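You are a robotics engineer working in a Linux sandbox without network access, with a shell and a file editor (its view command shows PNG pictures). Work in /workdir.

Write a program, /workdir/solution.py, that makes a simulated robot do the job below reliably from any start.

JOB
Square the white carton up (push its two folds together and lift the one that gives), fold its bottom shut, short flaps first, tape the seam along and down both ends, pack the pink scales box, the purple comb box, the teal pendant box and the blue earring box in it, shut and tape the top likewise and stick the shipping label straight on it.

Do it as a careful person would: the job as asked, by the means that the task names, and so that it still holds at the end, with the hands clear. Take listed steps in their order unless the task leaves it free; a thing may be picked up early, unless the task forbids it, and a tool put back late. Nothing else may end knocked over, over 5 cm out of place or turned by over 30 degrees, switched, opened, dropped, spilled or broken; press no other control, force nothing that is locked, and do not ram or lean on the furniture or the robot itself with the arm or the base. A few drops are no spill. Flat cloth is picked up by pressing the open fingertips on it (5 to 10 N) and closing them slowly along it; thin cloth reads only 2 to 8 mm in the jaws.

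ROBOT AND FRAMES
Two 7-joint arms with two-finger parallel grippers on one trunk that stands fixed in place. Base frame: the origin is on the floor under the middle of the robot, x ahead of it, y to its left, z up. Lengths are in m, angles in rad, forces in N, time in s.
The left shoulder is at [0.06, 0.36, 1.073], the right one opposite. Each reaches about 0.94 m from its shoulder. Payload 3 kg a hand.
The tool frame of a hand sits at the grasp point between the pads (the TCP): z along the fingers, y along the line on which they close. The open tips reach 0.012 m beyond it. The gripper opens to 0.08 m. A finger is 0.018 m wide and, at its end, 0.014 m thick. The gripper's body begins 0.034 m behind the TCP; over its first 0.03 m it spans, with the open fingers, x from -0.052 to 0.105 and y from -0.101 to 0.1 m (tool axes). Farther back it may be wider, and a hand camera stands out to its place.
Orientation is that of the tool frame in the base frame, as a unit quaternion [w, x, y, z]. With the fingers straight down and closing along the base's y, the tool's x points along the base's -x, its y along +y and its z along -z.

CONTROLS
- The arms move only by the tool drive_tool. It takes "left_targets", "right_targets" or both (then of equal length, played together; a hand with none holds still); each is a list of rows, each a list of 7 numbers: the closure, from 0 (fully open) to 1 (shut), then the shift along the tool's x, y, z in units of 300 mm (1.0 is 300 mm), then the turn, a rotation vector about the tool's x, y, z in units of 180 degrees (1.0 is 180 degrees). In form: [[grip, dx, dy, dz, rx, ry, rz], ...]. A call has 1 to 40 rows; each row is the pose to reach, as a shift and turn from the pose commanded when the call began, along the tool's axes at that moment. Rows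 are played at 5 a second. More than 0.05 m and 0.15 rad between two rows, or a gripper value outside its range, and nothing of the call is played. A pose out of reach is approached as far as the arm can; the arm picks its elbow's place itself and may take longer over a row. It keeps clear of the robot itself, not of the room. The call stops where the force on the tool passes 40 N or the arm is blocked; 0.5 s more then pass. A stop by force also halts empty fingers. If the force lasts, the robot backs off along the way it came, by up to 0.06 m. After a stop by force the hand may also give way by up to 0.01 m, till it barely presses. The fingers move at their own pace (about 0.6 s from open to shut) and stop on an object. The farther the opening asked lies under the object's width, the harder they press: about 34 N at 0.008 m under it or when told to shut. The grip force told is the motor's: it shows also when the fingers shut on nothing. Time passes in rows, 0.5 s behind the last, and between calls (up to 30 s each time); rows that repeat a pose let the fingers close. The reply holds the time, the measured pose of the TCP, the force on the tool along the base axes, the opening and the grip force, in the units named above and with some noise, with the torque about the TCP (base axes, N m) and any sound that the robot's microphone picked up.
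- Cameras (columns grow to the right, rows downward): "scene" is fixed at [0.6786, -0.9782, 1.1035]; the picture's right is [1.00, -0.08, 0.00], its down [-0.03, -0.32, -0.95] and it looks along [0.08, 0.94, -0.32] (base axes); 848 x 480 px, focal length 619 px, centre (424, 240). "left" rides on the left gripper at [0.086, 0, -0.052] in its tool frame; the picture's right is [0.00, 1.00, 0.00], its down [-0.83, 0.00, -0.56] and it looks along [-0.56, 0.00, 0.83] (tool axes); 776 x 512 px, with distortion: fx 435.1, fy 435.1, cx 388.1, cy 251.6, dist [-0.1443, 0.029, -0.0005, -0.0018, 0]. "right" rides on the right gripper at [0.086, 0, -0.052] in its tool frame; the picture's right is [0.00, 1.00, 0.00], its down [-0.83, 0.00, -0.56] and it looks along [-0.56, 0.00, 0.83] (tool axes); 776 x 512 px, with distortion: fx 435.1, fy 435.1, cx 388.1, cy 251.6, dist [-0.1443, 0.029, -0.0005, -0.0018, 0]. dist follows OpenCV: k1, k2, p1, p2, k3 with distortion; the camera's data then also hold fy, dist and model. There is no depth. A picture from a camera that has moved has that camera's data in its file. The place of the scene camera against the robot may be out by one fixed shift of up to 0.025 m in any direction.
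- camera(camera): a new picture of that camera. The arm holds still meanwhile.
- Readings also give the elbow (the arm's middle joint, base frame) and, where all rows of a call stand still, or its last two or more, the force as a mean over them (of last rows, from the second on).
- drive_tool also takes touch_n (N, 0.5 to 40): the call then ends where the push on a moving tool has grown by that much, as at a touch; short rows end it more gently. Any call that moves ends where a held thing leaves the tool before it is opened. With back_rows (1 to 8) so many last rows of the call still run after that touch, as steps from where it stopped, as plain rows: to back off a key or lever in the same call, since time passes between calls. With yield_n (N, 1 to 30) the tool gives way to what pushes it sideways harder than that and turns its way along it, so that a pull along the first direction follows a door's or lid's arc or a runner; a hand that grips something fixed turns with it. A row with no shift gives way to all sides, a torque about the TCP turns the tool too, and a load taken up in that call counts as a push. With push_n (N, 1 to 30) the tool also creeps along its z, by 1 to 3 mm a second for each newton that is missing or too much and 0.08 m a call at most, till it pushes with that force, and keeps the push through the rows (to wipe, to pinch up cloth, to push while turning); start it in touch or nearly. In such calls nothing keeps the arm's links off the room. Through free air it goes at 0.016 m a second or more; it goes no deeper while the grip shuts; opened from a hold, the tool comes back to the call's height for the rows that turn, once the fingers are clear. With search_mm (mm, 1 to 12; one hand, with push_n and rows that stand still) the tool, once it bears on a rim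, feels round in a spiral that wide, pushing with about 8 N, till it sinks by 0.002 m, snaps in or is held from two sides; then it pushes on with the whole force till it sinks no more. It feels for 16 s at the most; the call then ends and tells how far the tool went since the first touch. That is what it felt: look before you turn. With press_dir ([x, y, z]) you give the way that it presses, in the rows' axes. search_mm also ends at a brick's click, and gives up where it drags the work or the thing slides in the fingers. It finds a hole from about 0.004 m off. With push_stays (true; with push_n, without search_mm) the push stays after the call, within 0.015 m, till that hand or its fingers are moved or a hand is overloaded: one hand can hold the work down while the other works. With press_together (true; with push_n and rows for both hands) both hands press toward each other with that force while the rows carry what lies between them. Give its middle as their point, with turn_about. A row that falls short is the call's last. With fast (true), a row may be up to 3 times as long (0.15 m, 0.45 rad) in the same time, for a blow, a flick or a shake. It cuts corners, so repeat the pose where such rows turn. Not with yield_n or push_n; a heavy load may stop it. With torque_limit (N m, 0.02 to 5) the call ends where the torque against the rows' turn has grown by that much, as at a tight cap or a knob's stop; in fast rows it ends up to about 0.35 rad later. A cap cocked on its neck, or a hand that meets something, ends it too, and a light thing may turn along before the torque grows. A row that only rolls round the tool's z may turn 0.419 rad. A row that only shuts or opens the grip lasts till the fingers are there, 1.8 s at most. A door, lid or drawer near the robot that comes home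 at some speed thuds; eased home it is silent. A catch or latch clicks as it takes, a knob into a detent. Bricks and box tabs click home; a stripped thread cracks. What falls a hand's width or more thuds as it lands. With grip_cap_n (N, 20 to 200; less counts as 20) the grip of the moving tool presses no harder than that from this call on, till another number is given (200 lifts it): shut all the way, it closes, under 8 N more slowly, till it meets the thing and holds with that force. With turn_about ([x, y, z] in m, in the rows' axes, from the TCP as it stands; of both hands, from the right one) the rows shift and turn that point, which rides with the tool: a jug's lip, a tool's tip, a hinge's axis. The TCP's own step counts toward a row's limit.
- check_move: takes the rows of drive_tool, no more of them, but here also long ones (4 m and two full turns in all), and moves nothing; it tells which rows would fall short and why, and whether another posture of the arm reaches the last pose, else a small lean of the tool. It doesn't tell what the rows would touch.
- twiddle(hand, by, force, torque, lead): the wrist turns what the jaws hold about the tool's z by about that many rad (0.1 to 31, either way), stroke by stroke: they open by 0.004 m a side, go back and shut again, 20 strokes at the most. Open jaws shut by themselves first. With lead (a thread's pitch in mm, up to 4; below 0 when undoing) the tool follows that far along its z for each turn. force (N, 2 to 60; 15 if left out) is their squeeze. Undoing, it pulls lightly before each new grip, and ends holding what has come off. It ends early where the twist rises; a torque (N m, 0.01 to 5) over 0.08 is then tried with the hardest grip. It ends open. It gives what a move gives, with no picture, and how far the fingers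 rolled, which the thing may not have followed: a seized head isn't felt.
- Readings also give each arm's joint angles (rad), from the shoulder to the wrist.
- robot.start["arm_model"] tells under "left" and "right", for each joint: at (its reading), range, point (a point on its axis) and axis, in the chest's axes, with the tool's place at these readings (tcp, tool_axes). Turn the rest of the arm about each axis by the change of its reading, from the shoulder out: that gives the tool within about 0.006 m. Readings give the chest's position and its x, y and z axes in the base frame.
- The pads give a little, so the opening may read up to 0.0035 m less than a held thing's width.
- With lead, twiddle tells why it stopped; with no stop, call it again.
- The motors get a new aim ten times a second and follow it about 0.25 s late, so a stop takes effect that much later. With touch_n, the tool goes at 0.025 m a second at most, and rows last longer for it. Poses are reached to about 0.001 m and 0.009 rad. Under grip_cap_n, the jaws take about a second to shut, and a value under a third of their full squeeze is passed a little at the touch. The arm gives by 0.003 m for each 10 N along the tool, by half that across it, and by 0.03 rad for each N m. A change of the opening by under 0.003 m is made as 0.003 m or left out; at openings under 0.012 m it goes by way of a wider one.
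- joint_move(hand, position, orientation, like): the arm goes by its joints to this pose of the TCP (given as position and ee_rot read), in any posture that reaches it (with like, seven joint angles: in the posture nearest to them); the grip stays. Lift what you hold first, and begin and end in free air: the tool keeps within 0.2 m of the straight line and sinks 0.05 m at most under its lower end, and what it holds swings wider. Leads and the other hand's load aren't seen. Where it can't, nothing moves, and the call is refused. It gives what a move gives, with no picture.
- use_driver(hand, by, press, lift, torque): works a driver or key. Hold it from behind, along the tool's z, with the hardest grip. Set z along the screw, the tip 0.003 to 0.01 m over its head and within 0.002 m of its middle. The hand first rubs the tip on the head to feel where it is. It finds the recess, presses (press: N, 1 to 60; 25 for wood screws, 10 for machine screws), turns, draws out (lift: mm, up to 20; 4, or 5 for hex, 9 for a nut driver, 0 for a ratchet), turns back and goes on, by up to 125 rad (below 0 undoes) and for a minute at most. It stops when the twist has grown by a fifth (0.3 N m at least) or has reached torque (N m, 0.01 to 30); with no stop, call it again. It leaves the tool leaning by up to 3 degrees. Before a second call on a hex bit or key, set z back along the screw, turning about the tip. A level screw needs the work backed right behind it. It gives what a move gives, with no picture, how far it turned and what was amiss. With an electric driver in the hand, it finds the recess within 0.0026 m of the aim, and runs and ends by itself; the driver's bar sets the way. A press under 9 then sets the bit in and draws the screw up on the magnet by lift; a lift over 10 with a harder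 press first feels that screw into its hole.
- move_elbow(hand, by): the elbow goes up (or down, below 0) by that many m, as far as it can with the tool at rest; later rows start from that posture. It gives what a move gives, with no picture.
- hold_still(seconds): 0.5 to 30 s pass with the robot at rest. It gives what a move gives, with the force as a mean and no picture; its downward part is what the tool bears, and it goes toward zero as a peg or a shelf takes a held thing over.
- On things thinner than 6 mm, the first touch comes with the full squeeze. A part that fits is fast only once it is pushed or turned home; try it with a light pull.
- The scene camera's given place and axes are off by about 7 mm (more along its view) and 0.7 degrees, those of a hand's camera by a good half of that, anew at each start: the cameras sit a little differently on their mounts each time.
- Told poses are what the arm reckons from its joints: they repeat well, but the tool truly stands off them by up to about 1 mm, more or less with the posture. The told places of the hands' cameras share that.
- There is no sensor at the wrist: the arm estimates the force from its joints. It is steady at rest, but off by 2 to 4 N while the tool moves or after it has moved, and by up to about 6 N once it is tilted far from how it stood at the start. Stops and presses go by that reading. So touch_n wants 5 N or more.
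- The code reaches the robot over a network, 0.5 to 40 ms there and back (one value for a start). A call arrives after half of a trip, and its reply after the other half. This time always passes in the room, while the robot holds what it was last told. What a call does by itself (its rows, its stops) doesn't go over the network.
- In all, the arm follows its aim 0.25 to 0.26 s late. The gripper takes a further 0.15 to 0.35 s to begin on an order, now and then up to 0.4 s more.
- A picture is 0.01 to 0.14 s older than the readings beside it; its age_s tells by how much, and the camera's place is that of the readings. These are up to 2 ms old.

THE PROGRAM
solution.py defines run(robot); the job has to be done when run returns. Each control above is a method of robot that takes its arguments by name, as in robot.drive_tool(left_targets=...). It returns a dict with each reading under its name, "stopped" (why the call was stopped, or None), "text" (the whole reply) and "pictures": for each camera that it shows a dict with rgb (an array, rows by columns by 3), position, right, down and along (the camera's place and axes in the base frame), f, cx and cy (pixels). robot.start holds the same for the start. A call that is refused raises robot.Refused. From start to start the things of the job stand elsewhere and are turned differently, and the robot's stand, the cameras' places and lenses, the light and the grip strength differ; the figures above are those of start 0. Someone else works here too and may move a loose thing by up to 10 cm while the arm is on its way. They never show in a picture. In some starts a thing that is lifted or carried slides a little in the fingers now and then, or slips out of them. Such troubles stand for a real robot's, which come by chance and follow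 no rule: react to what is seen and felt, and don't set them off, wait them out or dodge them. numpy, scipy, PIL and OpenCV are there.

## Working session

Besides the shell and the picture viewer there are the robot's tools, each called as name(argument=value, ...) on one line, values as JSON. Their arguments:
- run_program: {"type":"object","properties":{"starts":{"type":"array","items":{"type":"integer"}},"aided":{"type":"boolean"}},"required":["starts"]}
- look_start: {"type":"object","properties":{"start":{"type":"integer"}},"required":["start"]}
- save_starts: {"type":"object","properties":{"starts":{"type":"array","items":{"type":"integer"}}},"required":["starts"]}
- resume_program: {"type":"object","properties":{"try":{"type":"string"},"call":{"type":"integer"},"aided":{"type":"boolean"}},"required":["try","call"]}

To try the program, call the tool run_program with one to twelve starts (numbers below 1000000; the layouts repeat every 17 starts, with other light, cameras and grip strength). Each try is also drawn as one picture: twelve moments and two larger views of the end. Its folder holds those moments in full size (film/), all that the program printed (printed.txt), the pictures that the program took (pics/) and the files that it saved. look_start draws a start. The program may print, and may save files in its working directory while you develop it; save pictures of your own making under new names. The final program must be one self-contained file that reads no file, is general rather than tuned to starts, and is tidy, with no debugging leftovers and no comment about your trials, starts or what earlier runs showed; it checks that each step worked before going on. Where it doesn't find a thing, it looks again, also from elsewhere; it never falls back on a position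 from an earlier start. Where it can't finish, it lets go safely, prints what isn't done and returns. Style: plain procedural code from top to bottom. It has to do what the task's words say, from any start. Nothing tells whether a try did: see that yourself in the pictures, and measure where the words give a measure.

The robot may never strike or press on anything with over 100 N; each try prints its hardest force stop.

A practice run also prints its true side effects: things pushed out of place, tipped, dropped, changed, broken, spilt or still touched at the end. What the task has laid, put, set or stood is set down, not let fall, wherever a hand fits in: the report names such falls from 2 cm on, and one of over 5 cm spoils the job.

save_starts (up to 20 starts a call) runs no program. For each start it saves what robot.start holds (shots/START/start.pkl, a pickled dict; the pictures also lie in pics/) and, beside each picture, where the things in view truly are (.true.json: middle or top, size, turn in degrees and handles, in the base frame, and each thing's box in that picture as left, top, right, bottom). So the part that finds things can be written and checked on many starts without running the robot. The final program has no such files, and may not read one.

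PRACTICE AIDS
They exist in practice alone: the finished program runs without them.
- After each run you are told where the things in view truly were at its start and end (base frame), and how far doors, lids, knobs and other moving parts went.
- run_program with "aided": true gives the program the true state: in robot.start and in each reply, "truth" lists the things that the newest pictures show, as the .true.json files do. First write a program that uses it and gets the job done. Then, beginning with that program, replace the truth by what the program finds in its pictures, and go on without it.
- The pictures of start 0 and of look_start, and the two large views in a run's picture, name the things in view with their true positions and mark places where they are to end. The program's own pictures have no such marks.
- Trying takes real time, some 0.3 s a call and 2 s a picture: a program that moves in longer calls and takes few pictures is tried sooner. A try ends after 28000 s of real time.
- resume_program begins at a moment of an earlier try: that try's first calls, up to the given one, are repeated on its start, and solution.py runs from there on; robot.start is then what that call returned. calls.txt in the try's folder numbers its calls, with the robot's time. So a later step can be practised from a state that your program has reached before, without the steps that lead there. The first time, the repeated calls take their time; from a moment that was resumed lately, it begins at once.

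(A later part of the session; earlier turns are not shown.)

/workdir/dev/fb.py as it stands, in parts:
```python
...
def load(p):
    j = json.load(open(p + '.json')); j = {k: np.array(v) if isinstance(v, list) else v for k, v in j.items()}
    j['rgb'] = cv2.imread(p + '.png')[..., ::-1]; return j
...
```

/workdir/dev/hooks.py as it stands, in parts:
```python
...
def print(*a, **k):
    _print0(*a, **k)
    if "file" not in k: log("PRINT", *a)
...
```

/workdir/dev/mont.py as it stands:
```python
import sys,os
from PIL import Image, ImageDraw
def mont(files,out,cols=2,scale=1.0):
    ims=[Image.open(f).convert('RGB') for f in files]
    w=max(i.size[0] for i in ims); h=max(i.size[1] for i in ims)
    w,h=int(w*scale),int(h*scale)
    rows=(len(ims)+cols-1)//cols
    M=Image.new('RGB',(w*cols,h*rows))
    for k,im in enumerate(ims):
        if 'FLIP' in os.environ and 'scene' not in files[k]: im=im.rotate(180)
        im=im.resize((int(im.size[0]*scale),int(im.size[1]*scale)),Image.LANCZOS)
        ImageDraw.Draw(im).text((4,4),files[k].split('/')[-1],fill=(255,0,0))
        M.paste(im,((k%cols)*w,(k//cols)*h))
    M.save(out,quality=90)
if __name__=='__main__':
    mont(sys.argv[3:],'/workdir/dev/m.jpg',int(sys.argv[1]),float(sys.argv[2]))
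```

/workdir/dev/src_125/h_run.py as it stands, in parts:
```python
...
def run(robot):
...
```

```bash
cd /workdir && dev/fin.sh 126 3 0.45; cat src/g_tape.py src/h_run.py
```

```text
# ---------------------------------------------------------------- taping

GRIP = pose([-0.042, -0.0165, 0], axes(0, -7))  # the right tool in the gun's frame; the camera backs the handle
OVER = pose([0, -0.033, 0], rot(X, 180))  # turns the gun over about its handle
FAR_GRIP = pose([-0.016, 0, 0.005]) @ GRIP  # clear of the plate when that is on top
ROLLER = pose([0.1425, -0.0515, 0])
ROLL = pose([0.0345, 0.0092, 0])
END = 0.1235  # from the carton's middle to an end wall


def ray(view, v):
    """The line of sight through the middle of a picture's row, in the tool's axes."""
    return CAMERA[:3, :3] @ [0, (v - view["cy"]) / view["fy"], 1]


def see_handle():
    """The gripped handle's line as a frame in the tool's, judged by how wide it looks, and where the plate ends."""
    view = look("right")
    patches = cv2.connectedComponents(np.uint8(view["teal"] > 0.5))[1]
    widths = (patches == patches[250, 388]).sum(1)
    if not widths[0] or not patches[250, 388]:
        raise Trouble("the gun has slid in the fingers")
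    plate = (view["yellow"][315:, 430:560] < cameras["right"]["yellow"] - 0.7).sum(1) > 5
    taper = siegelslopes(widths[100:360], np.arange(100, 360))  # a teal thing behind the handle widens some rows
    tail, front = (ray(view, v) * view["f"] * 0.02 / np.polyval(taper, v) for v in (160, 330))
    edge = ray(view, 315 + np.argmax([*plate, True]))
    along = unit(front - tail)
    up = np.cross(along, Y)
    line = pose(CAMERA[:3, 3] + front - (CAMERA[:3, 3] + front) @ along * along, np.column_stack([along, Y, up]))
    return line, (CAMERA[:3, 3] + edge * (front @ up - 0.04) / (edge @ up)) @ along


def see_grasp():
    """The right tool's pose in the held gun's frame. The handle's tail shows once the gun has slid far forward."""
    view = look("right")
    patches = cv2.connectedComponents(np.uint8(view["teal"] > 0.5))[1]
    tail = np.argmax((patches == patches[380, 388]).any(1))
    x, _, z = ray(view, tail)
    return pose((0.064 * x / z - 0.027) * X) @ GRIP if tail else GRIP


def take_gun():
    """Grasps the tape gun by its handle."""
    if "gun" not in things:
        raise Trouble("the tape gun has fallen where the hand cannot take it")
    grip(right=0.05, grip_cap_n=200)
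    locate("gun", "right")
    for _ in range(5):
        ahead = min(0.035, 0.88 - things["gun"][0, 3])
        if hover("gun", "right", raised(things["gun"] @ pose(ahead * X) @ GRIP, 0.12), 0.9):
            before = things["gun"]
            if not hover("gun", "right", raised(before @ GRIP, 0.055), 0.82):
                continue
            things["gun"] = before
            if not move(right=before @ GRIP, step=0.005, rest=2, touch_n=8):
                grip(right=0)
                if abs(width("right") - 0.022) < 0.004:
                    return
                grip(right=0.05)
            locate("gun", "right")
    raise Trouble("the tape gun could not be grasped")


def put_gun_back(home):
    G = home @ see_grasp()
    move(right=[at_height(aims["right"], TABLE + 0.055), raised(G, 0.026)], step=0.02, turn=0.08, rest=2)
    move(right=raised(G, -0.004), step=0.002, touch_n=5)
    grip(right=0.05)
    things["gun"] = home
    move(right=raised(G, 0.2))


def tipped_up(pitch):
    """The gun's pose beside the carton, pitched nose down and just over the table."""
    G = pose([0.76, -0.5 + pitch / 3000, 0], rot(Z, -80 - pitch / 9) @ rot(Y, pitch))
    return raised(G, TABLE + 0.022 - apply(G, cloud(solids["gun"], 1))[:, 2].min())


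def rolling(S, x, z, slant, y=0.0, yaw=0.0):
    """The gun's pose with its roller at a point of S, slanting back from upright."""
    return S @ pose([x, y, z], rot(Z, yaw) @ np.column_stack([-Z, X, -Y]) @ rot(Z, slant)) @ inv(ROLLER)


def on_both_flaps(S, z):
    return S @ tips([-0.07, 0, z], axes(0, -25), (0.009, 0, 0.012))


def hold_flaps(S):
    grip(left=0.064)
    travel(S[2, 3] + 0.13, left=on_both_flaps(S, 0.09))
    move(left=on_both_flaps(S, 0.004), step=0.006)
    move(left=on_both_flaps(S, -0.003), step=0.002, rest=2)


def bring_gun(S):
    """Tips the grasped gun up and takes it behind the carton. Returns the tool's pose in the gun's frame."""
    grasped, plate_before = see_handle()
    move(right=raised(aims["right"], 0.025), step=0.01)
    for way in ([tipped_up(pitch) for pitch in range(0, 91, 10)],
                [rolling(S, END + 0.022, TABLE + 0.05 - S[2, 3], 4, y) for y in (-0.16, 0)]):
        move(right=way @ GRIP, step=0.02, turn=0.09, rest=2)
        line, plate = see_handle()
        if min(plate_before, 0.012) + 0.014 < plate < 0.06 or norm((line - grasped)[:3, 3]) > 0.014:
            raise Trouble("the gun has slid in the fingers")
    return GRIP @ grasped @ inv(line)


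def withdraw_gun():
    """Takes the gun off the carton, out to its side and down flat."""
    if aims["right"][1, 3] > -0.35:
        T, roller = aims["right"] @ pose(0.025 * X), inv(GRIP) @ ROLLER
        if T[0, 3] < 0.368:  # the arm cannot fold up any further, so the gun comes upright about its roller
            T = T @ roller @ placed(0, 0, 0, -15) @ inv(roller)
        elif not reachable("right", pose(-0.145 * Y) @ T):  # nor stretch any further, so the gun leans back
            T = T @ roller @ placed(0, 0, 0, 10) @ inv(roller)
        move(right=T, step=0.01, turn=0.06)
        move(right=[pose(-0.145 * Y) @ T, tipped_up(90) @ see_grasp()], step=0.03, turn=0.1)
    move(right=[tipped_up(pitch) for pitch in range(80, -1, -10)] @ see_grasp(), step=0.02, turn=0.09)


def lay_tape(S, hold):
    """Rolls tape up the far end, along the seam and down the near end, and cuts it. S: the middle of the shut flaps."""
    def on_left_flap(y, z):
        return S @ tips([0, y, z], axes(-90, -35), (0.009, 0, 0.012))

    def roll(*points, twist=0, step=0.004):
        """Takes the roller through points (x, z, slant), with the hand twisted against the handle."""
        twisted = pose(hold[:3, 3], rot(Z, twist) @ hold[:3, :3])
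        yaw = 0.2 * max(twist, 0)  # twisted forward, the jaws turn the roller askew
        move(right=[rolling(S, *point, yaw=yaw) @ twisted for point in points], step=step, turn=0.06, rest=2)
        if abs(force("right")[0] - idle) > 14:
            raise Trouble("the gun catches on the carton")

    def press_top(x, z, slant, free):
        """Lowers the roller till it presses. free is the upward force in free air. Returns its height then."""
        for z in np.arange(z, -0.004, -0.002):
            roll((x, z, slant))
            if force("right")[2] - free > 4.5:
                return z
        raise Trouble("the gun's roller does not meet the flaps")

    def roll_on_end(end, slant, heights):
        """Rolls along the far (1) or near (-1) end. The handle gives in the jaws, less so the more it is twisted."""
        def push():
            return end * (free - latest["right_wrist_torque"][1]) / (heading(slant) @ [0.19, 0.035])

        free, twist = latest["right_wrist_torque"][1], 0
        for x in end * (END + np.arange(0.016, 0.001, -0.002)):
            roll((x, heights[0], slant))
            if push() > 1.5 or width("right") > held + 0.0004:
                break
        sounds.clear()
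        for z in heights:
            for twist in np.arange(twist + 1, max(14, twist + 3), 1.5):
                roll((x, z, slant), twist=-end * twist)
                if push() > 4.5:
                    break
        return x, -end * twist

    idle = force("right")[0]
    roll((END + 0.022, -0.05, -6), step=0.02)
    settle("right")
    held = width("right")
    x, _ = roll_on_end(1, -6, np.linspace(-0.05, -0.002, 5))
    if "rip" not in sounds:
        raise Trouble("the tape does not take on the carton's end")
    roll((x + 0.004, 0, -6), (x + 0.004, 0.032, 4), (x - 0.026, 0.032, 15))
    free, z = force("right")[2], 0.008
    crept = press_top(x - 0.026, 0.028, 15, free) - z  # how far the gun has crept out of the jaws
    hold = pose(-crept * X) @ hold
    roll((0.07, z, 20))
    if width("right") > held + 0.001:
        raise Trouble("the gun's roller hangs on the carton's edge")
    if crept > 0.009:  # the gun stands balanced on its roller, and is taken closer again
        grip(right=0.028)
        hold = pose(crept * X) @ hold
        roll((0.07, z + 0.002, 20))
        grip(right=0)

    move(left=[on_both_flaps(S, 0.02), pose([0, 0.16, 0.03]) @ on_both_flaps(S, 0.02)], step=0.02)
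    grip(left=0.08)
    move(left=[on_left_flap(0.12, 0.06), on_left_flap(0.062, 0.01)])
    move(left=on_left_flap(0.062, -0.008), step=0.002, rest=2)
    for x, slant in ((0, 35), (-0.06, 42)):
        z = press_top(x, z, slant, free)
    roll((0.003 - END, z, 48))

    roll((-0.003 - END, 0.008, 52), (-0.012 - END, 0.006, 52), (-0.02 - END, 0, 52), (-0.021 - END, -0.016, 57))
    x, twist = roll_on_end(-1, 58, np.linspace(-0.016, -0.06, 5))
    sounds.clear()
    for slant in (45, 40, 36, 32, 28):
        roll((x, -0.06, slant), twist=twist, step=0.008)
        if "snap" in sounds:
            break


def seam_taped(S):
    """Looks from both ends whether tape runs all along the seam and down the ends."""
    views = []
    for hand, end, yaw in (("left", -1, 0), ("right", 1, 150)):
        travel(S[2, 3] + 0.15, **{hand: S @ pose([0.12 * end, 0, 0.11], axes(yaw))})
        views.append(look(hand))
        park(hand)
    seam = apply(S, cloud([([-0.11, -0.006, 0], [0.11, 0.006, 0])]))
    laps = [apply(S, cloud([([end * END, -0.006, -0.04], [end * END, 0.006, -0.01])])) for end in (-1, 1)]
    tape = [np.fmax(*(sample(view, "brown", seam) for view in views)), *map(sample, views, ["brown"] * 2, laps)]
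    return all(np.mean(part > 0.3) > 0.7 for part in tape)


def on_roll(pitch):
    """The pose of the gun that stands on its roll, pitched nose down, from the middle of the roll."""
    return pose([0, 0, 0], rot(Y, pitch) @ rot(X, -90)) @ inv(ROLL)


def find_fallen_gun():
    """The pose of the gun, which may lie on either side or stand on its roll."""
    hub, handle = models["gun"]
    roll = drum("brown", *ROLL[:2, 3], 0.053, -0.025, 0.025)
    plate = prism("white", [(-0.036, -0.03), (0.144, -0.062), (0.066, 0.026), (-0.036, 0.026)], -0.029, -0.028)
    ways = [(np.eye(4), [hub, handle]), (pose(-0.002 * Z, rot(Y, -4) @ rot(X, 180)), [handle, plate]),
            *((raised(on_roll(pitch), 0.024), [handle, roll]) for pitch in (-20, 10, 30, 50))]
    places = ((0.52, -0.55), (0.55, -0.28), (0.72, -0.3))
    return find_fallen("tape gun", "right", places, (0.78, -0.38, TABLE + 0.029), ways)


def room_for(poses, opening, blocks=()):
    """How much room the right hand has at these poses by the gun. The carton's flaps may stand up."""
    if not all(reachable("right", T) and -100 < np.degrees(to_numbers(T)[5]) < 150 for T in poses):
        return -1
    blocks = [*blocks, *others("gun"), (raised(things["carton"], 0.06), *solids["carton"][0])]
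    return min(gap(hand_points(T, opening), blocks) for T in poses)


def roomiest(paths, opening, blocks=()):
    """The first of the right hand's paths with ample room, else the one with the most. Goes to above its start."""
    path, room = best_of((path, min(room_for(path, opening, blocks), 0.025)) for path in paths)
    if room < 0.004:
        raise Trouble("the hand cannot get at the tape gun")
    grip(right=opening)
    travel(1.04, right=raised(path[0], 0.06))
    return path


def ways_out(G):
    """Ways for the roll of the gun at G into the open, where the nose is turned ahead as far as may be."""
    (x, y, z), yaw = (G @ ROLL)[:3, 3], yaw_of(G)
    for turn in (90, 45, 0):
        yield [placed(x, y, z, yaw), placed(x, -0.5, z, yaw),
               *(placed(0.74, -0.5, z, yaw - share * np.clip(yaw, -turn, turn)) for share in (0, 0.5, 1))]


def slide_gun_out(G):
    """Slides the gun, which lies at G, into the open with two fingertips on its roll."""
    spots = [tips(0.026 * Z, axes(turn, lean), (-0.009 * np.sign(lean), 0, 0.012))
             for lean in (0, -20, 20) for turn in range(0, 360, 15)]
    slide("right", roomiest([[T @ spot for T in way] for way in ways_out(G) for spot in spots], 0.05), 0.012, 0.005)


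def lay_gun_flat(G):
    """Tips the gun, which stands on its roll at G, onto its plate.

    It is slid into the open by the roll's faces first. Where the hand cannot take these, it is pushed over on the spot.
    """
    middle, edge = placed(*(G @ ROLL)[:3, 3], yaw_of(G)), pose([0, -0.027, -0.053])
    ends = [(G, *solids["gun"][part]) for part in (0, 3)]
    tipping = [edge @ pose(0.003 * Z, rot(X, angle)) @ inv(edge) for angle in (15, 30, 45)]
    grasps = [tips([0, 0, 0], axes(turn, lean), 0.028 * Z) for lean in (0, -20, 20, -40, 40) for turn in (0, 180)]
    grasps = [grasp for grasp in grasps if gap(hand_points(middle @ grasp, 0.06), ends) > 0.008]
    try:
        path = roomiest([np.array([*way, *way[-1] @ tipping]) @ T for way in ways_out(G) for T in grasps], 0.08)
    except Trouble:
        arc = ((0.062, 0.024), (0.041, 0.024), (0.021, 0.042), (0, 0.053), (-0.03, 0.058))  # level, it would only slide
        path = roomiest([[middle @ tips([x, y, z], axes(turn, lean)) for y, z in arc] for lean in (0, -20, 20)
                         for x in (0, -0.015, 0.015) for turn in range(0, 360, 10)], 0, ends)
    opening = jaws["right"]
    if not move(right=path[0], step=0.005, touch_n=8):
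        grip(right=0)
        move(right=path, step=0.004, turn=0.06, rest=5, touch_n=20)
        grip(right=opening)
        move(right=aims["right"] @ pose(-0.07 * Z), step=0.005)


def stand_gun_up(G):
    """Takes the gun, which lies at G with its plate up, by the handle and stands it on its roll."""
    if not move(right=roomiest([[G @ OVER @ FAR_GRIP]], 0.05), step=0.005, touch_n=8):
        grip(right=0)
        standing = placed(0.74, -0.5, TABLE + 0.053, -50) @ on_roll(45) @ OVER @ FAR_GRIP
        way = [tipped_up(pitch) @ FAR_GRIP for pitch in range(0, 91, 10)]
        move(right=[raised(aims["right"], 0.025), *way, raised(standing, 0.03)], step=0.02, turn=0.09, rest=2)
        move(right=raised(standing, -0.01), step=0.003, touch_n=6)
        grip(right=0.05)
        move(right=aims["right"] @ pose(-0.07 * Z), step=0.01)


def free_gun():
    """Gets the fallen gun to lie so that the hand can take it. False if it cannot."""
    for _ in range(8):
        try:
            park("right")
            grip(right=0.08)
            G = find_fallen_gun()
            if abs(G[2, 2]) < 0.5:
                lay_gun_flat(G)
            elif room_for([G @ GRIP if G[2, 2] > 0 else G @ OVER @ FAR_GRIP], 0.05) < 0.015:
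                slide_gun_out(G)
            elif G[2, 2] < 0:
                stand_gun_up(G)
            else:
                things["gun"] = G
                return True
        except Trouble as trouble:
            print(f"The tape gun is not free yet, because {trouble}.")
    return False


def return_gun(home):
    """Lays the gun where it belongs. Where it has slipped from the fingers, finds it and takes it up again."""
    for _ in range(6):
        try:
            grip(right=0)
            if width("right") < 0.015:
                grip(right=0.05)
                park("left")
                if not free_gun():
                    print("The tape gun is left where it fell.")
                    things.pop("gun", None)
                    return park("right")
                take_gun()
            if aims["right"][2, 2] > -0.9:
                withdraw_gun()
            return put_gun_back(home)
        except Trouble as trouble:
            print(f"The tape gun is not back yet, because {trouble}.")
    raise Trouble("the tape gun could not be laid back")


def tape_seam(stage):
    shape_carton(stage, things["carton"])
    S, home = raised(true_up(stage), 0.0535), None
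    for _ in range(8):
        hold_flaps(S)
        take_gun()
        home = things["gun"] if home is None else home
        try:
            lay_tape(S, bring_gun(S))
        except Trouble as trouble:
            print(f"Laying the gun down, because {trouble}.")
        return_gun(home)
        park("left")
        S = raised(true_up(stage), 0.0535)
        if seam_taped(S):
            return
    raise Trouble("the seam could not be taped")


# ---------------------------------------------------------------- the label

def pinching(L, ahead, z, pitch):
    """The left tool's pose with the jaws one above the other, pointing along L's x and pitch degrees down."""
    return L @ tips([ahead, 0, z], rot(Y, pitch - 90) @ axes(-90))


def peel_label():
    """Pinches the end of the label that overhangs the feeder and lifts the label off."""
    for _ in range(5):
        grip(left=0.04, grip_cap_n=200)
        locate("label", "left")
        if not hover("label", "left", things["label"] @ pose([-0.05, 0, 0.09], axes(0, -25)), 0.93):
            continue
        E = things["label"] @ pose(-0.057 * X)
        travel(0.93, left=pinching(E, -0.04, 0.12, 45))
        move(left=pinching(E, -0.015, 0.03, 45), rest=1)
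        move(left=pinching(E, 0.016, 0, 45), step=0.004, rest=2, touch_n=8)
        grip(left=0.02)
        move(left=pinching(E, 0.021, 0.017, 45), step=0.004, rest=2)
        grip(left=0)
        peeling = ((0.025, 0.035), (0.033, 0.06), (0.033, 0.14))
        move(left=[pinching(E, *point, 45) for point in peeling], step=0.008, rest=2)
        if np.nanmean(sample(look("left"), "paper", apply(E, cloud([([0.04, -0.03, 0], [0.07, 0.03, 0])])))) < 0.4:
            return
    raise Trouble("the label does not come off the feeder")


def label_stuck(L):
    """Looks from above for the label's print at L."""
    travel(1.0, left=L @ pose([-0.03, 0, 0.12], axes()))
    light = sample(look("left"), "light", apply(L, cloud([([-0.055, -0.03, 0], [0.055, 0.03, 0])], 0.001)))
    return np.mean(light < np.nanmedian(light) - 0.3) > 0.03


def stick_label():
    shape_carton("shut", things["carton"])
    L = locate_carton() @ pose([0, 0.0435, 0.0535])

    def thumb(x, y, z):
        return L @ tips([x, y, z], axes(-90, 55), (-0.009, 0, 0.012))

    peel_label()
    move(left=pinching(L, 0.012, 0.11, 55), step=0.02, rest=3)
    settle("left")
    laying = ((0.012, 0.087), (0.005, 0.075), (-0.006, 0.06), (-0.018, 0.045), (-0.027, 0.03), (-0.031, 0.02))
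    move(left=[pinching(L, *point, 55) for point in laying], step=0.005, rest=2)
    grip(right=0.05)
    move(right=thumb(0.07, -0.15, 0.1))
    move(right=thumb(0.07, -0.005, 0.02), step=0.02, rest=2)
    move(right=thumb(0.07, -0.005, -0.005), step=0.003, rest=2)
    grip(left=0.012)
    leaving = ((-0.04, 0.018), (-0.06, 0.018), (-0.07, 0.02), (-0.09, 0.06))
    move(left=[pinching(L, *point, 55) for point in leaving], step=0.003)
    move(left=pose([0, 0.25, 0.08]) @ aims["left"])
    move(right=thumb(0.07, -0.005, 0.02), step=0.01)
    grip(right=0.024)
    for x in (0.019, -0.019):
        move(right=thumb(x, -0.005, 0.02), step=0.01)
        move(right=thumb(x, -0.005, -0.005), step=0.003, rest=3)
        move(right=thumb(x, -0.005, 0.02), step=0.01)
    move(right=thumb(0, -0.25, 0.12))
    park("right")
    stuck = label_stuck(L)
    park("left")
    if not stuck:
        raise Trouble("the label is not on the carton")


# ---------------------------------------------------------------- the job

STEPS = [("find the things", survey),
         ("square the carton up", square_up),
         ("fold the bottom shut", lambda: fold_flaps("standing")),
         ("tape the bottom", lambda: tape_seam("bottom up")),
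         ("turn the carton over", turn_over),
         ("pack the boxes", pack_boxes),
         ("fold the top shut", lambda: fold_flaps("open")),
         ("tape the top", lambda: tape_seam("shut")),
         ("stick the label on", stick_label)]


def let_go():
    """Sets down what a hand still holds, and lifts both hands clear."""
    for hand in HANDS:
        try:
            if jaws[hand] == 0 and width(hand) > 0.01:
                move(**{hand: at_height(aims[hand], TABLE + 0.02)}, step=0.005, touch_n=6)
                grip(**{hand: width(hand) + 0.015})
            move(**{hand: overhead(hand, aims[hand] @ pose(-0.04 * Z), 0)}, step=0.01)
            park(hand)
        except Trouble as trouble:
            print(f"The {hand} hand is not clear, because {trouble}.")


def run(robot):
    latest.update(robot.start, robot=robot)
    for hand in HANDS:
        aims[hand], jaws[hand] = tool(hand), 0.08
    for number, (_, step) in enumerate(STEPS):
        try:
            step()
        except Exception as trouble:  # whatever went wrong, the hands are to end clear
            let_go()
            print(f"Stopped because {trouble}. Not done: {', '.join(name for name, _ in STEPS[number:])}.")
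            return
    print("The carton is packed, taped and labelled.")
```

View /workdir/dev/m.jpg

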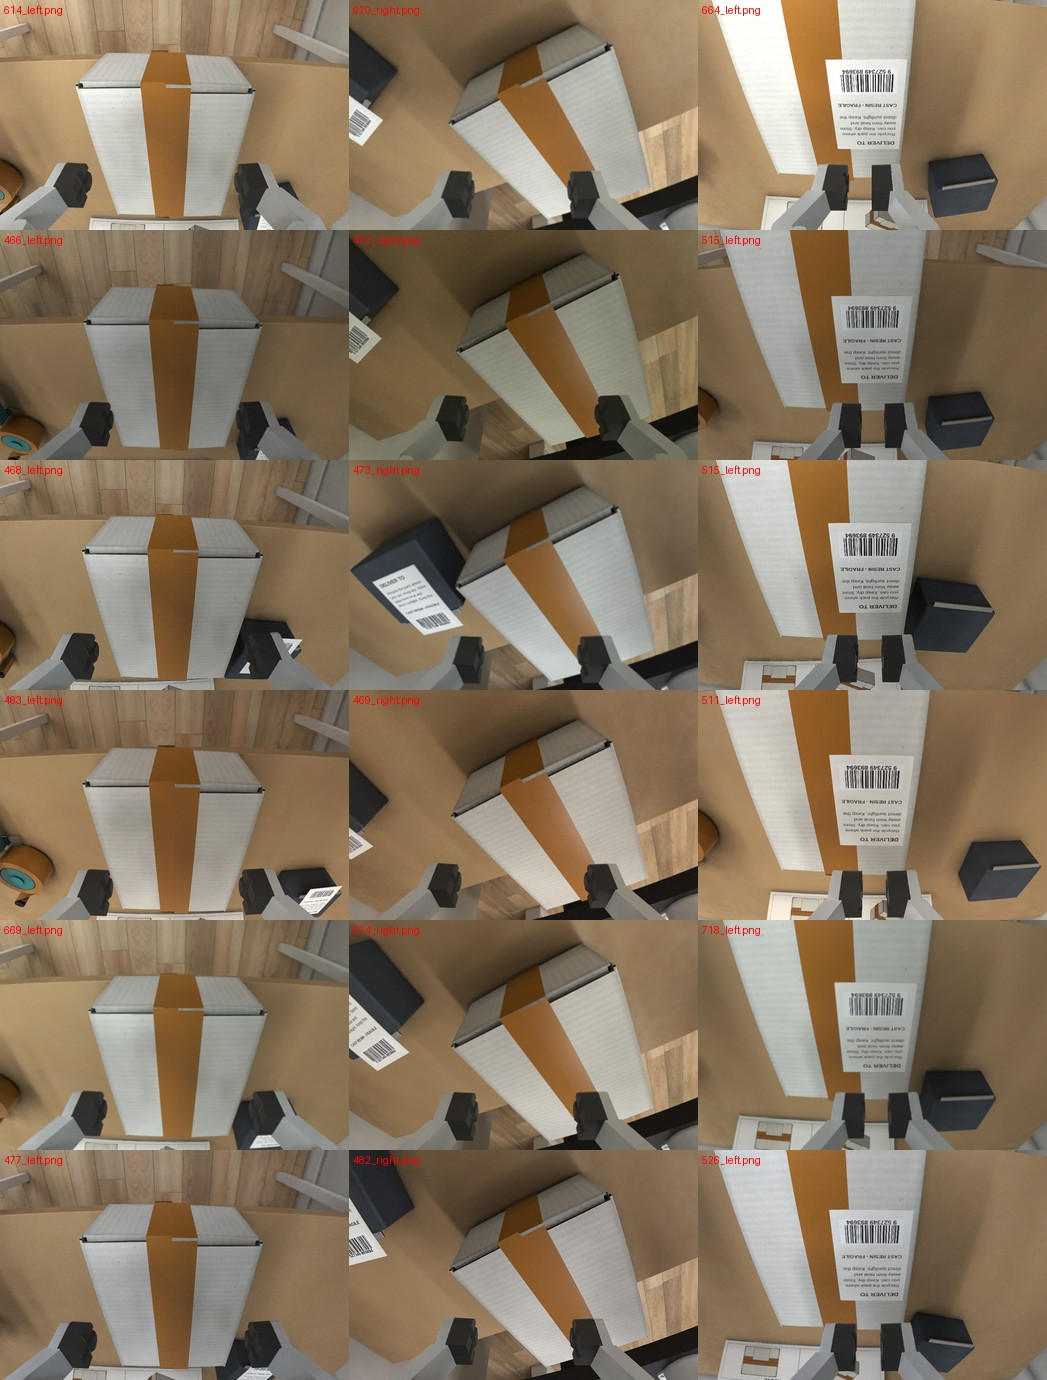

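View /workdir/runs/126_start95/film.png

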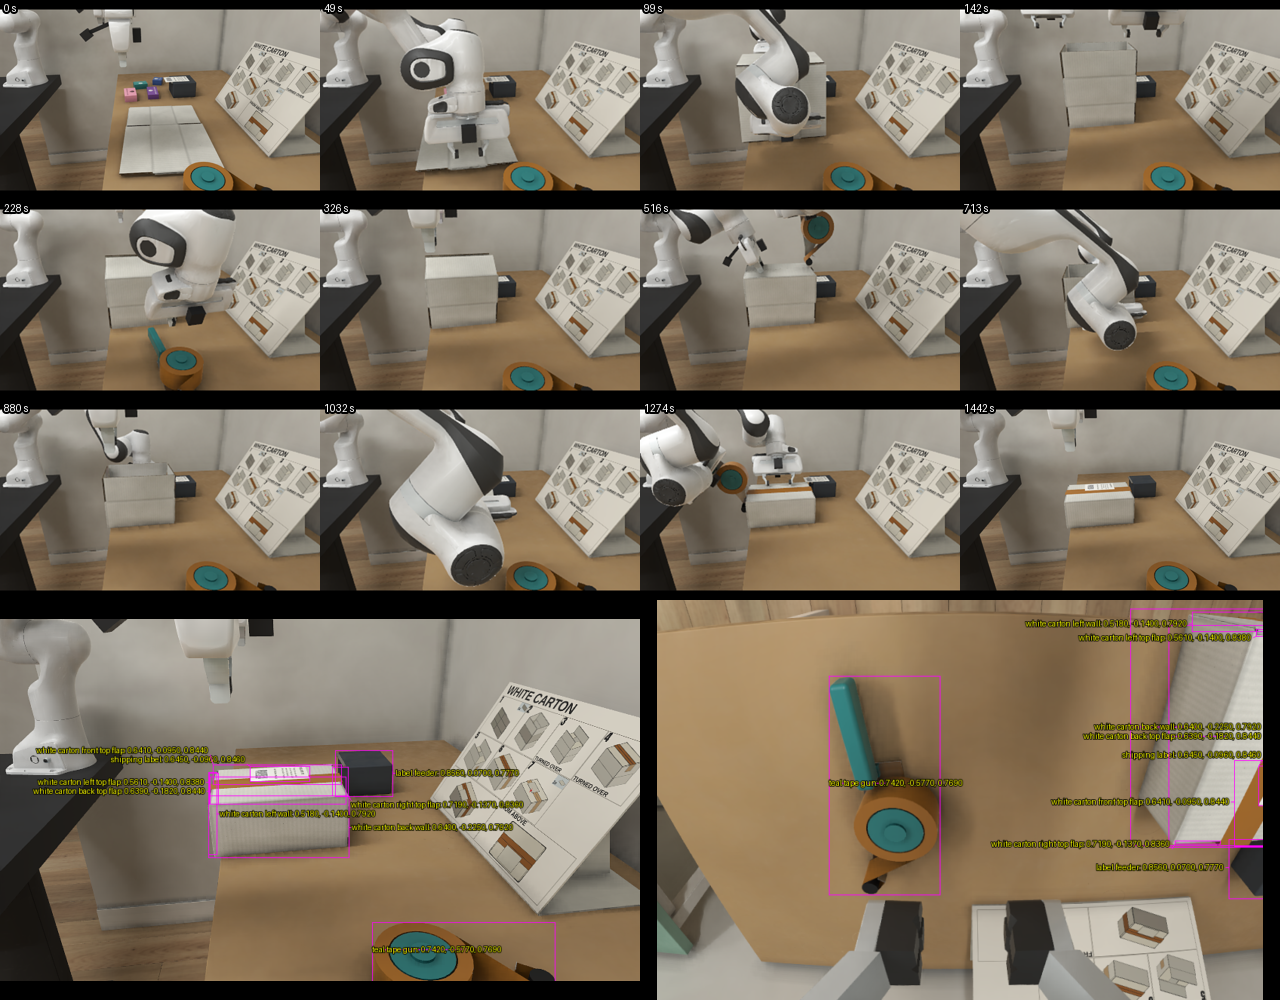

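```bash
cd /workdir && cat > dev/inner.py <<'EOF'
import sys, glob, json, subprocess, numpy as np
fs=[]
for d in sum((sorted(glob.glob(f'/workdir/runs/{r}_start*')) for r in sys.argv[1:]), []):
    ps=sorted(glob.glob(d+'/pics/*.json')); rows=[]
    for p in ps:
        if '.true' in p: continue
        j=json.load(open(p)); rows.append((p[:-5]+'.png', np.array(j['position']), np.array(j['along']), 'left' in p.split('/')[-1]))
    # bottom seam: the left view from the near end followed by a right view from the far end, at the standing height
    seams=[(a[0],b[0]) for a,b in zip(rows,rows[1:]) if a[3] and not b[3] and a[1][0]<0.47 and abs(a[1][1]+0.138)<0.04 and b[1][0]>0.8 and a[1][2]>1.06 and abs(a[1][2]-b[1][2])<0.004]
    ins=[a[0] for a in rows if a[3] and abs(a[1][2]-1.032)<0.004 and abs(a[1][0]-0.645)<0.03 and abs(abs(a[1][1]+0.138)-0.086)<0.02]
    print(d.split('/')[-1], len(seams), len(ins))
    fs+= [*seams[-1], ins[-1]]
subprocess.run(['python3','/workdir/dev/mont.py','6','0.33',*fs])
EOF
python3 dev/inner.py 125 126
```

```text
125_start87 1 4
125_start88 1 4
125_start89 1 4
125_start90 1 4
126_start91 2 5
126_start92 1 4
126_start93 1 4
126_start94 1 4
126_start95 3 4
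126_start96 1 4
```

View /workdir/dev/m.jpg

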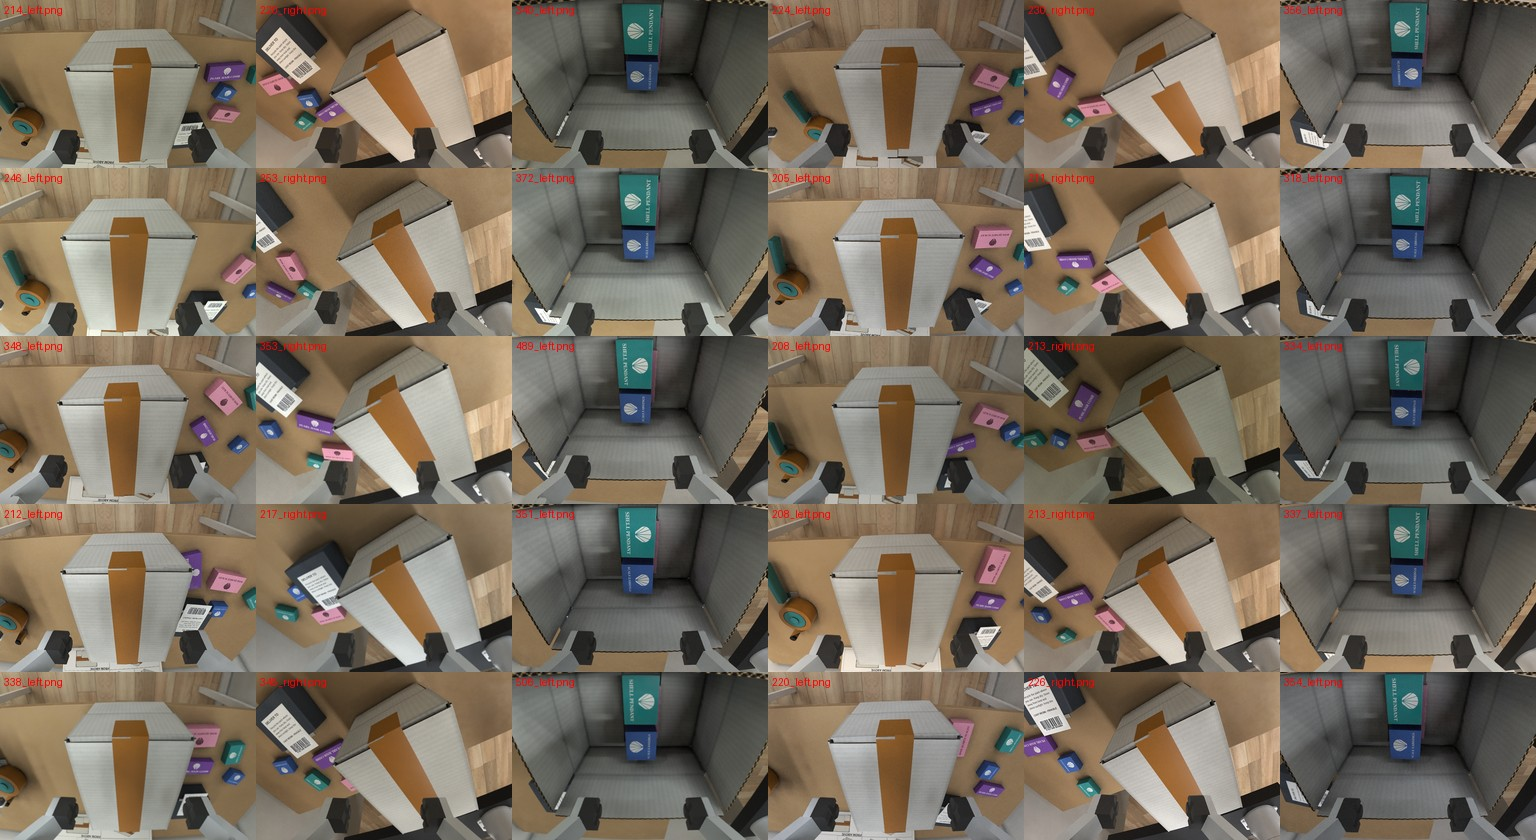

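View /workdir/runs/126_start91/film.png

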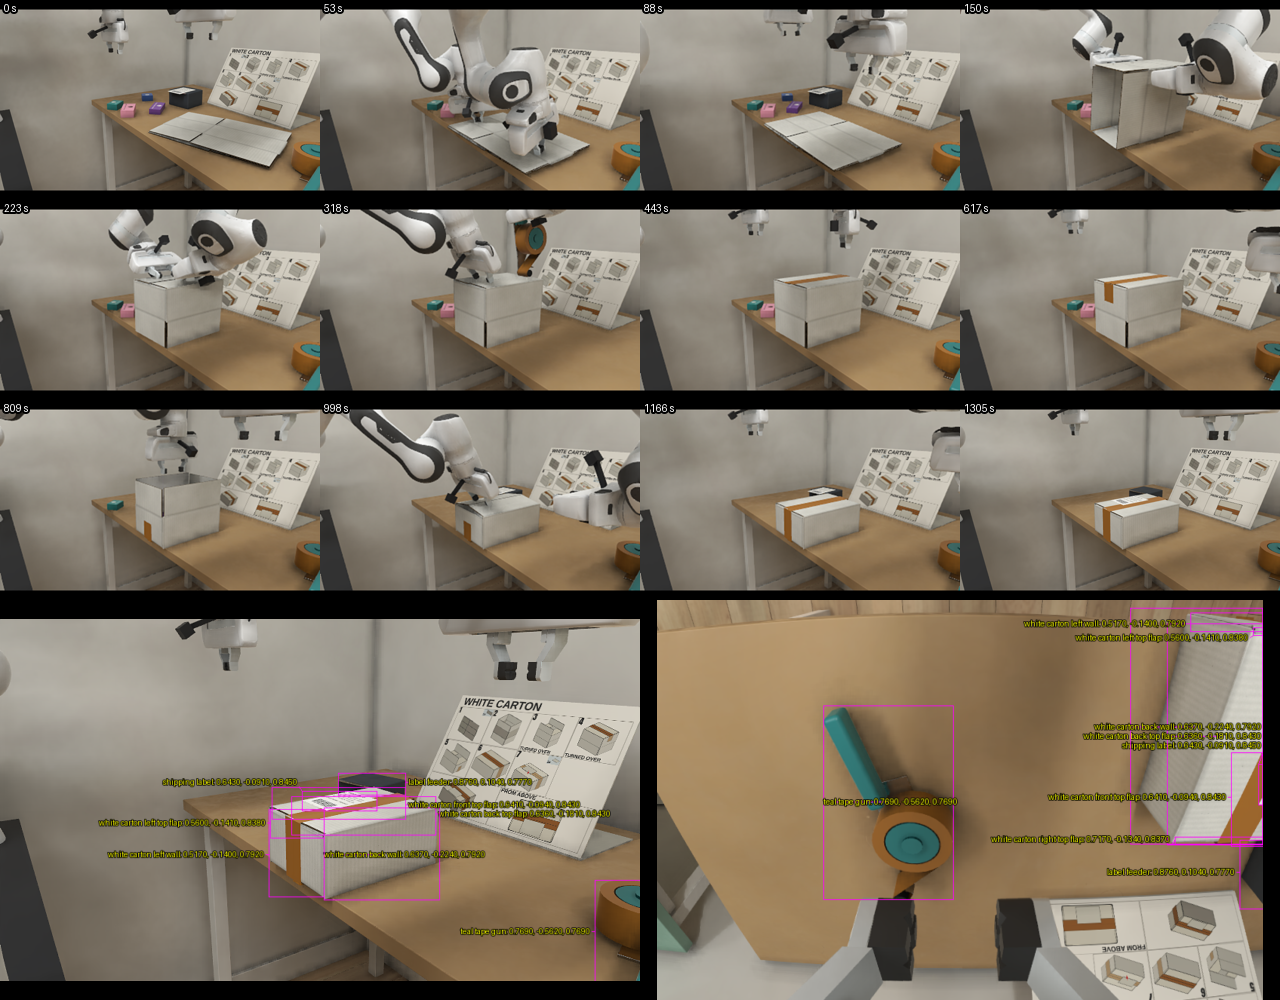

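```bash
cd /workdir && python3 dev/mont.py 2 1 runs/125_start88/pics/224_left.png runs/125_start88/pics/230_right.png; sed -n 150,225p runs/125_start88/calls.txt | cut -c1-200
```

```text
150 325.7 s drive_tool
151 326.8 s drive_tool
152 326.9 s camera
153 331.2 s drive_tool
154 331.3 s camera
155 338.0 s drive_tool
156 338.0 s camera
157 343.6 s drive_tool
158 347.5 s drive_tool
159 349.4 s drive_tool
160 351.1 s drive_tool
161 356.2 s drive_tool
162 357.2 s drive_tool
163 357.9 s drive_tool
164 361.0 s joint_move
165 367.1 s drive_tool
166 367.1 s camera
167 367.2 s camera
168 369.2 s drive_tool
169 371.3 s drive_tool
170 373.6 s drive_tool
171 375.5 s drive_tool
172 376.6 s drive_tool
173 377.8 s drive_tool
174 378.9 s drive_tool
175 380.0 s drive_tool
176 385.9 s drive_tool
177 386.9 s drive_tool
178 388.8 s drive_tool
179 389.7 s drive_tool
180 391.7 s drive_tool
181 392.6 s drive_tool
182 392.6 s camera
183 392.7 s camera
184 400.1 s drive_tool
185 401.0 s drive_tool
186 401.1 s camera
187 404.6 s drive_tool
188 413.1 s drive_tool
189 415.6 s drive_tool
190 416.6 s drive_tool
191 416.6 s camera
192 422.1 s drive_tool
193 423.1 s drive_tool
194 423.8 s drive_tool
195 426.9 s joint_move
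196 432.9 s drive_tool
197 433.8 s drive_tool
198 433.8 s camera
199 433.9 s camera
200 435.9 s drive_tool
201 439.5 s drive_tool
202 441.8 s drive_tool
203 443.7 s drive_tool
204 444.9 s drive_tool
205 446.0 s drive_tool
206 447.1 s drive_tool
207 453.0 s drive_tool
208 454.6 s drive_tool
209 456.5 s drive_tool
210 457.4 s drive_tool
211 459.1 s drive_tool
212 460.1 s drive_tool
213 460.1 s camera
214 460.1 s camera
215 462.1 s drive_tool
216 465.9 s drive_tool
217 468.2 s drive_tool
218 470.1 s drive_tool
219 471.2 s drive_tool
220 472.4 s drive_tool
221 473.5 s drive_tool
222 479.4 s drive_tool
223 481.0 s drive_tool
224 482.9 s drive_tool
225 483.8 s drive_tool
```

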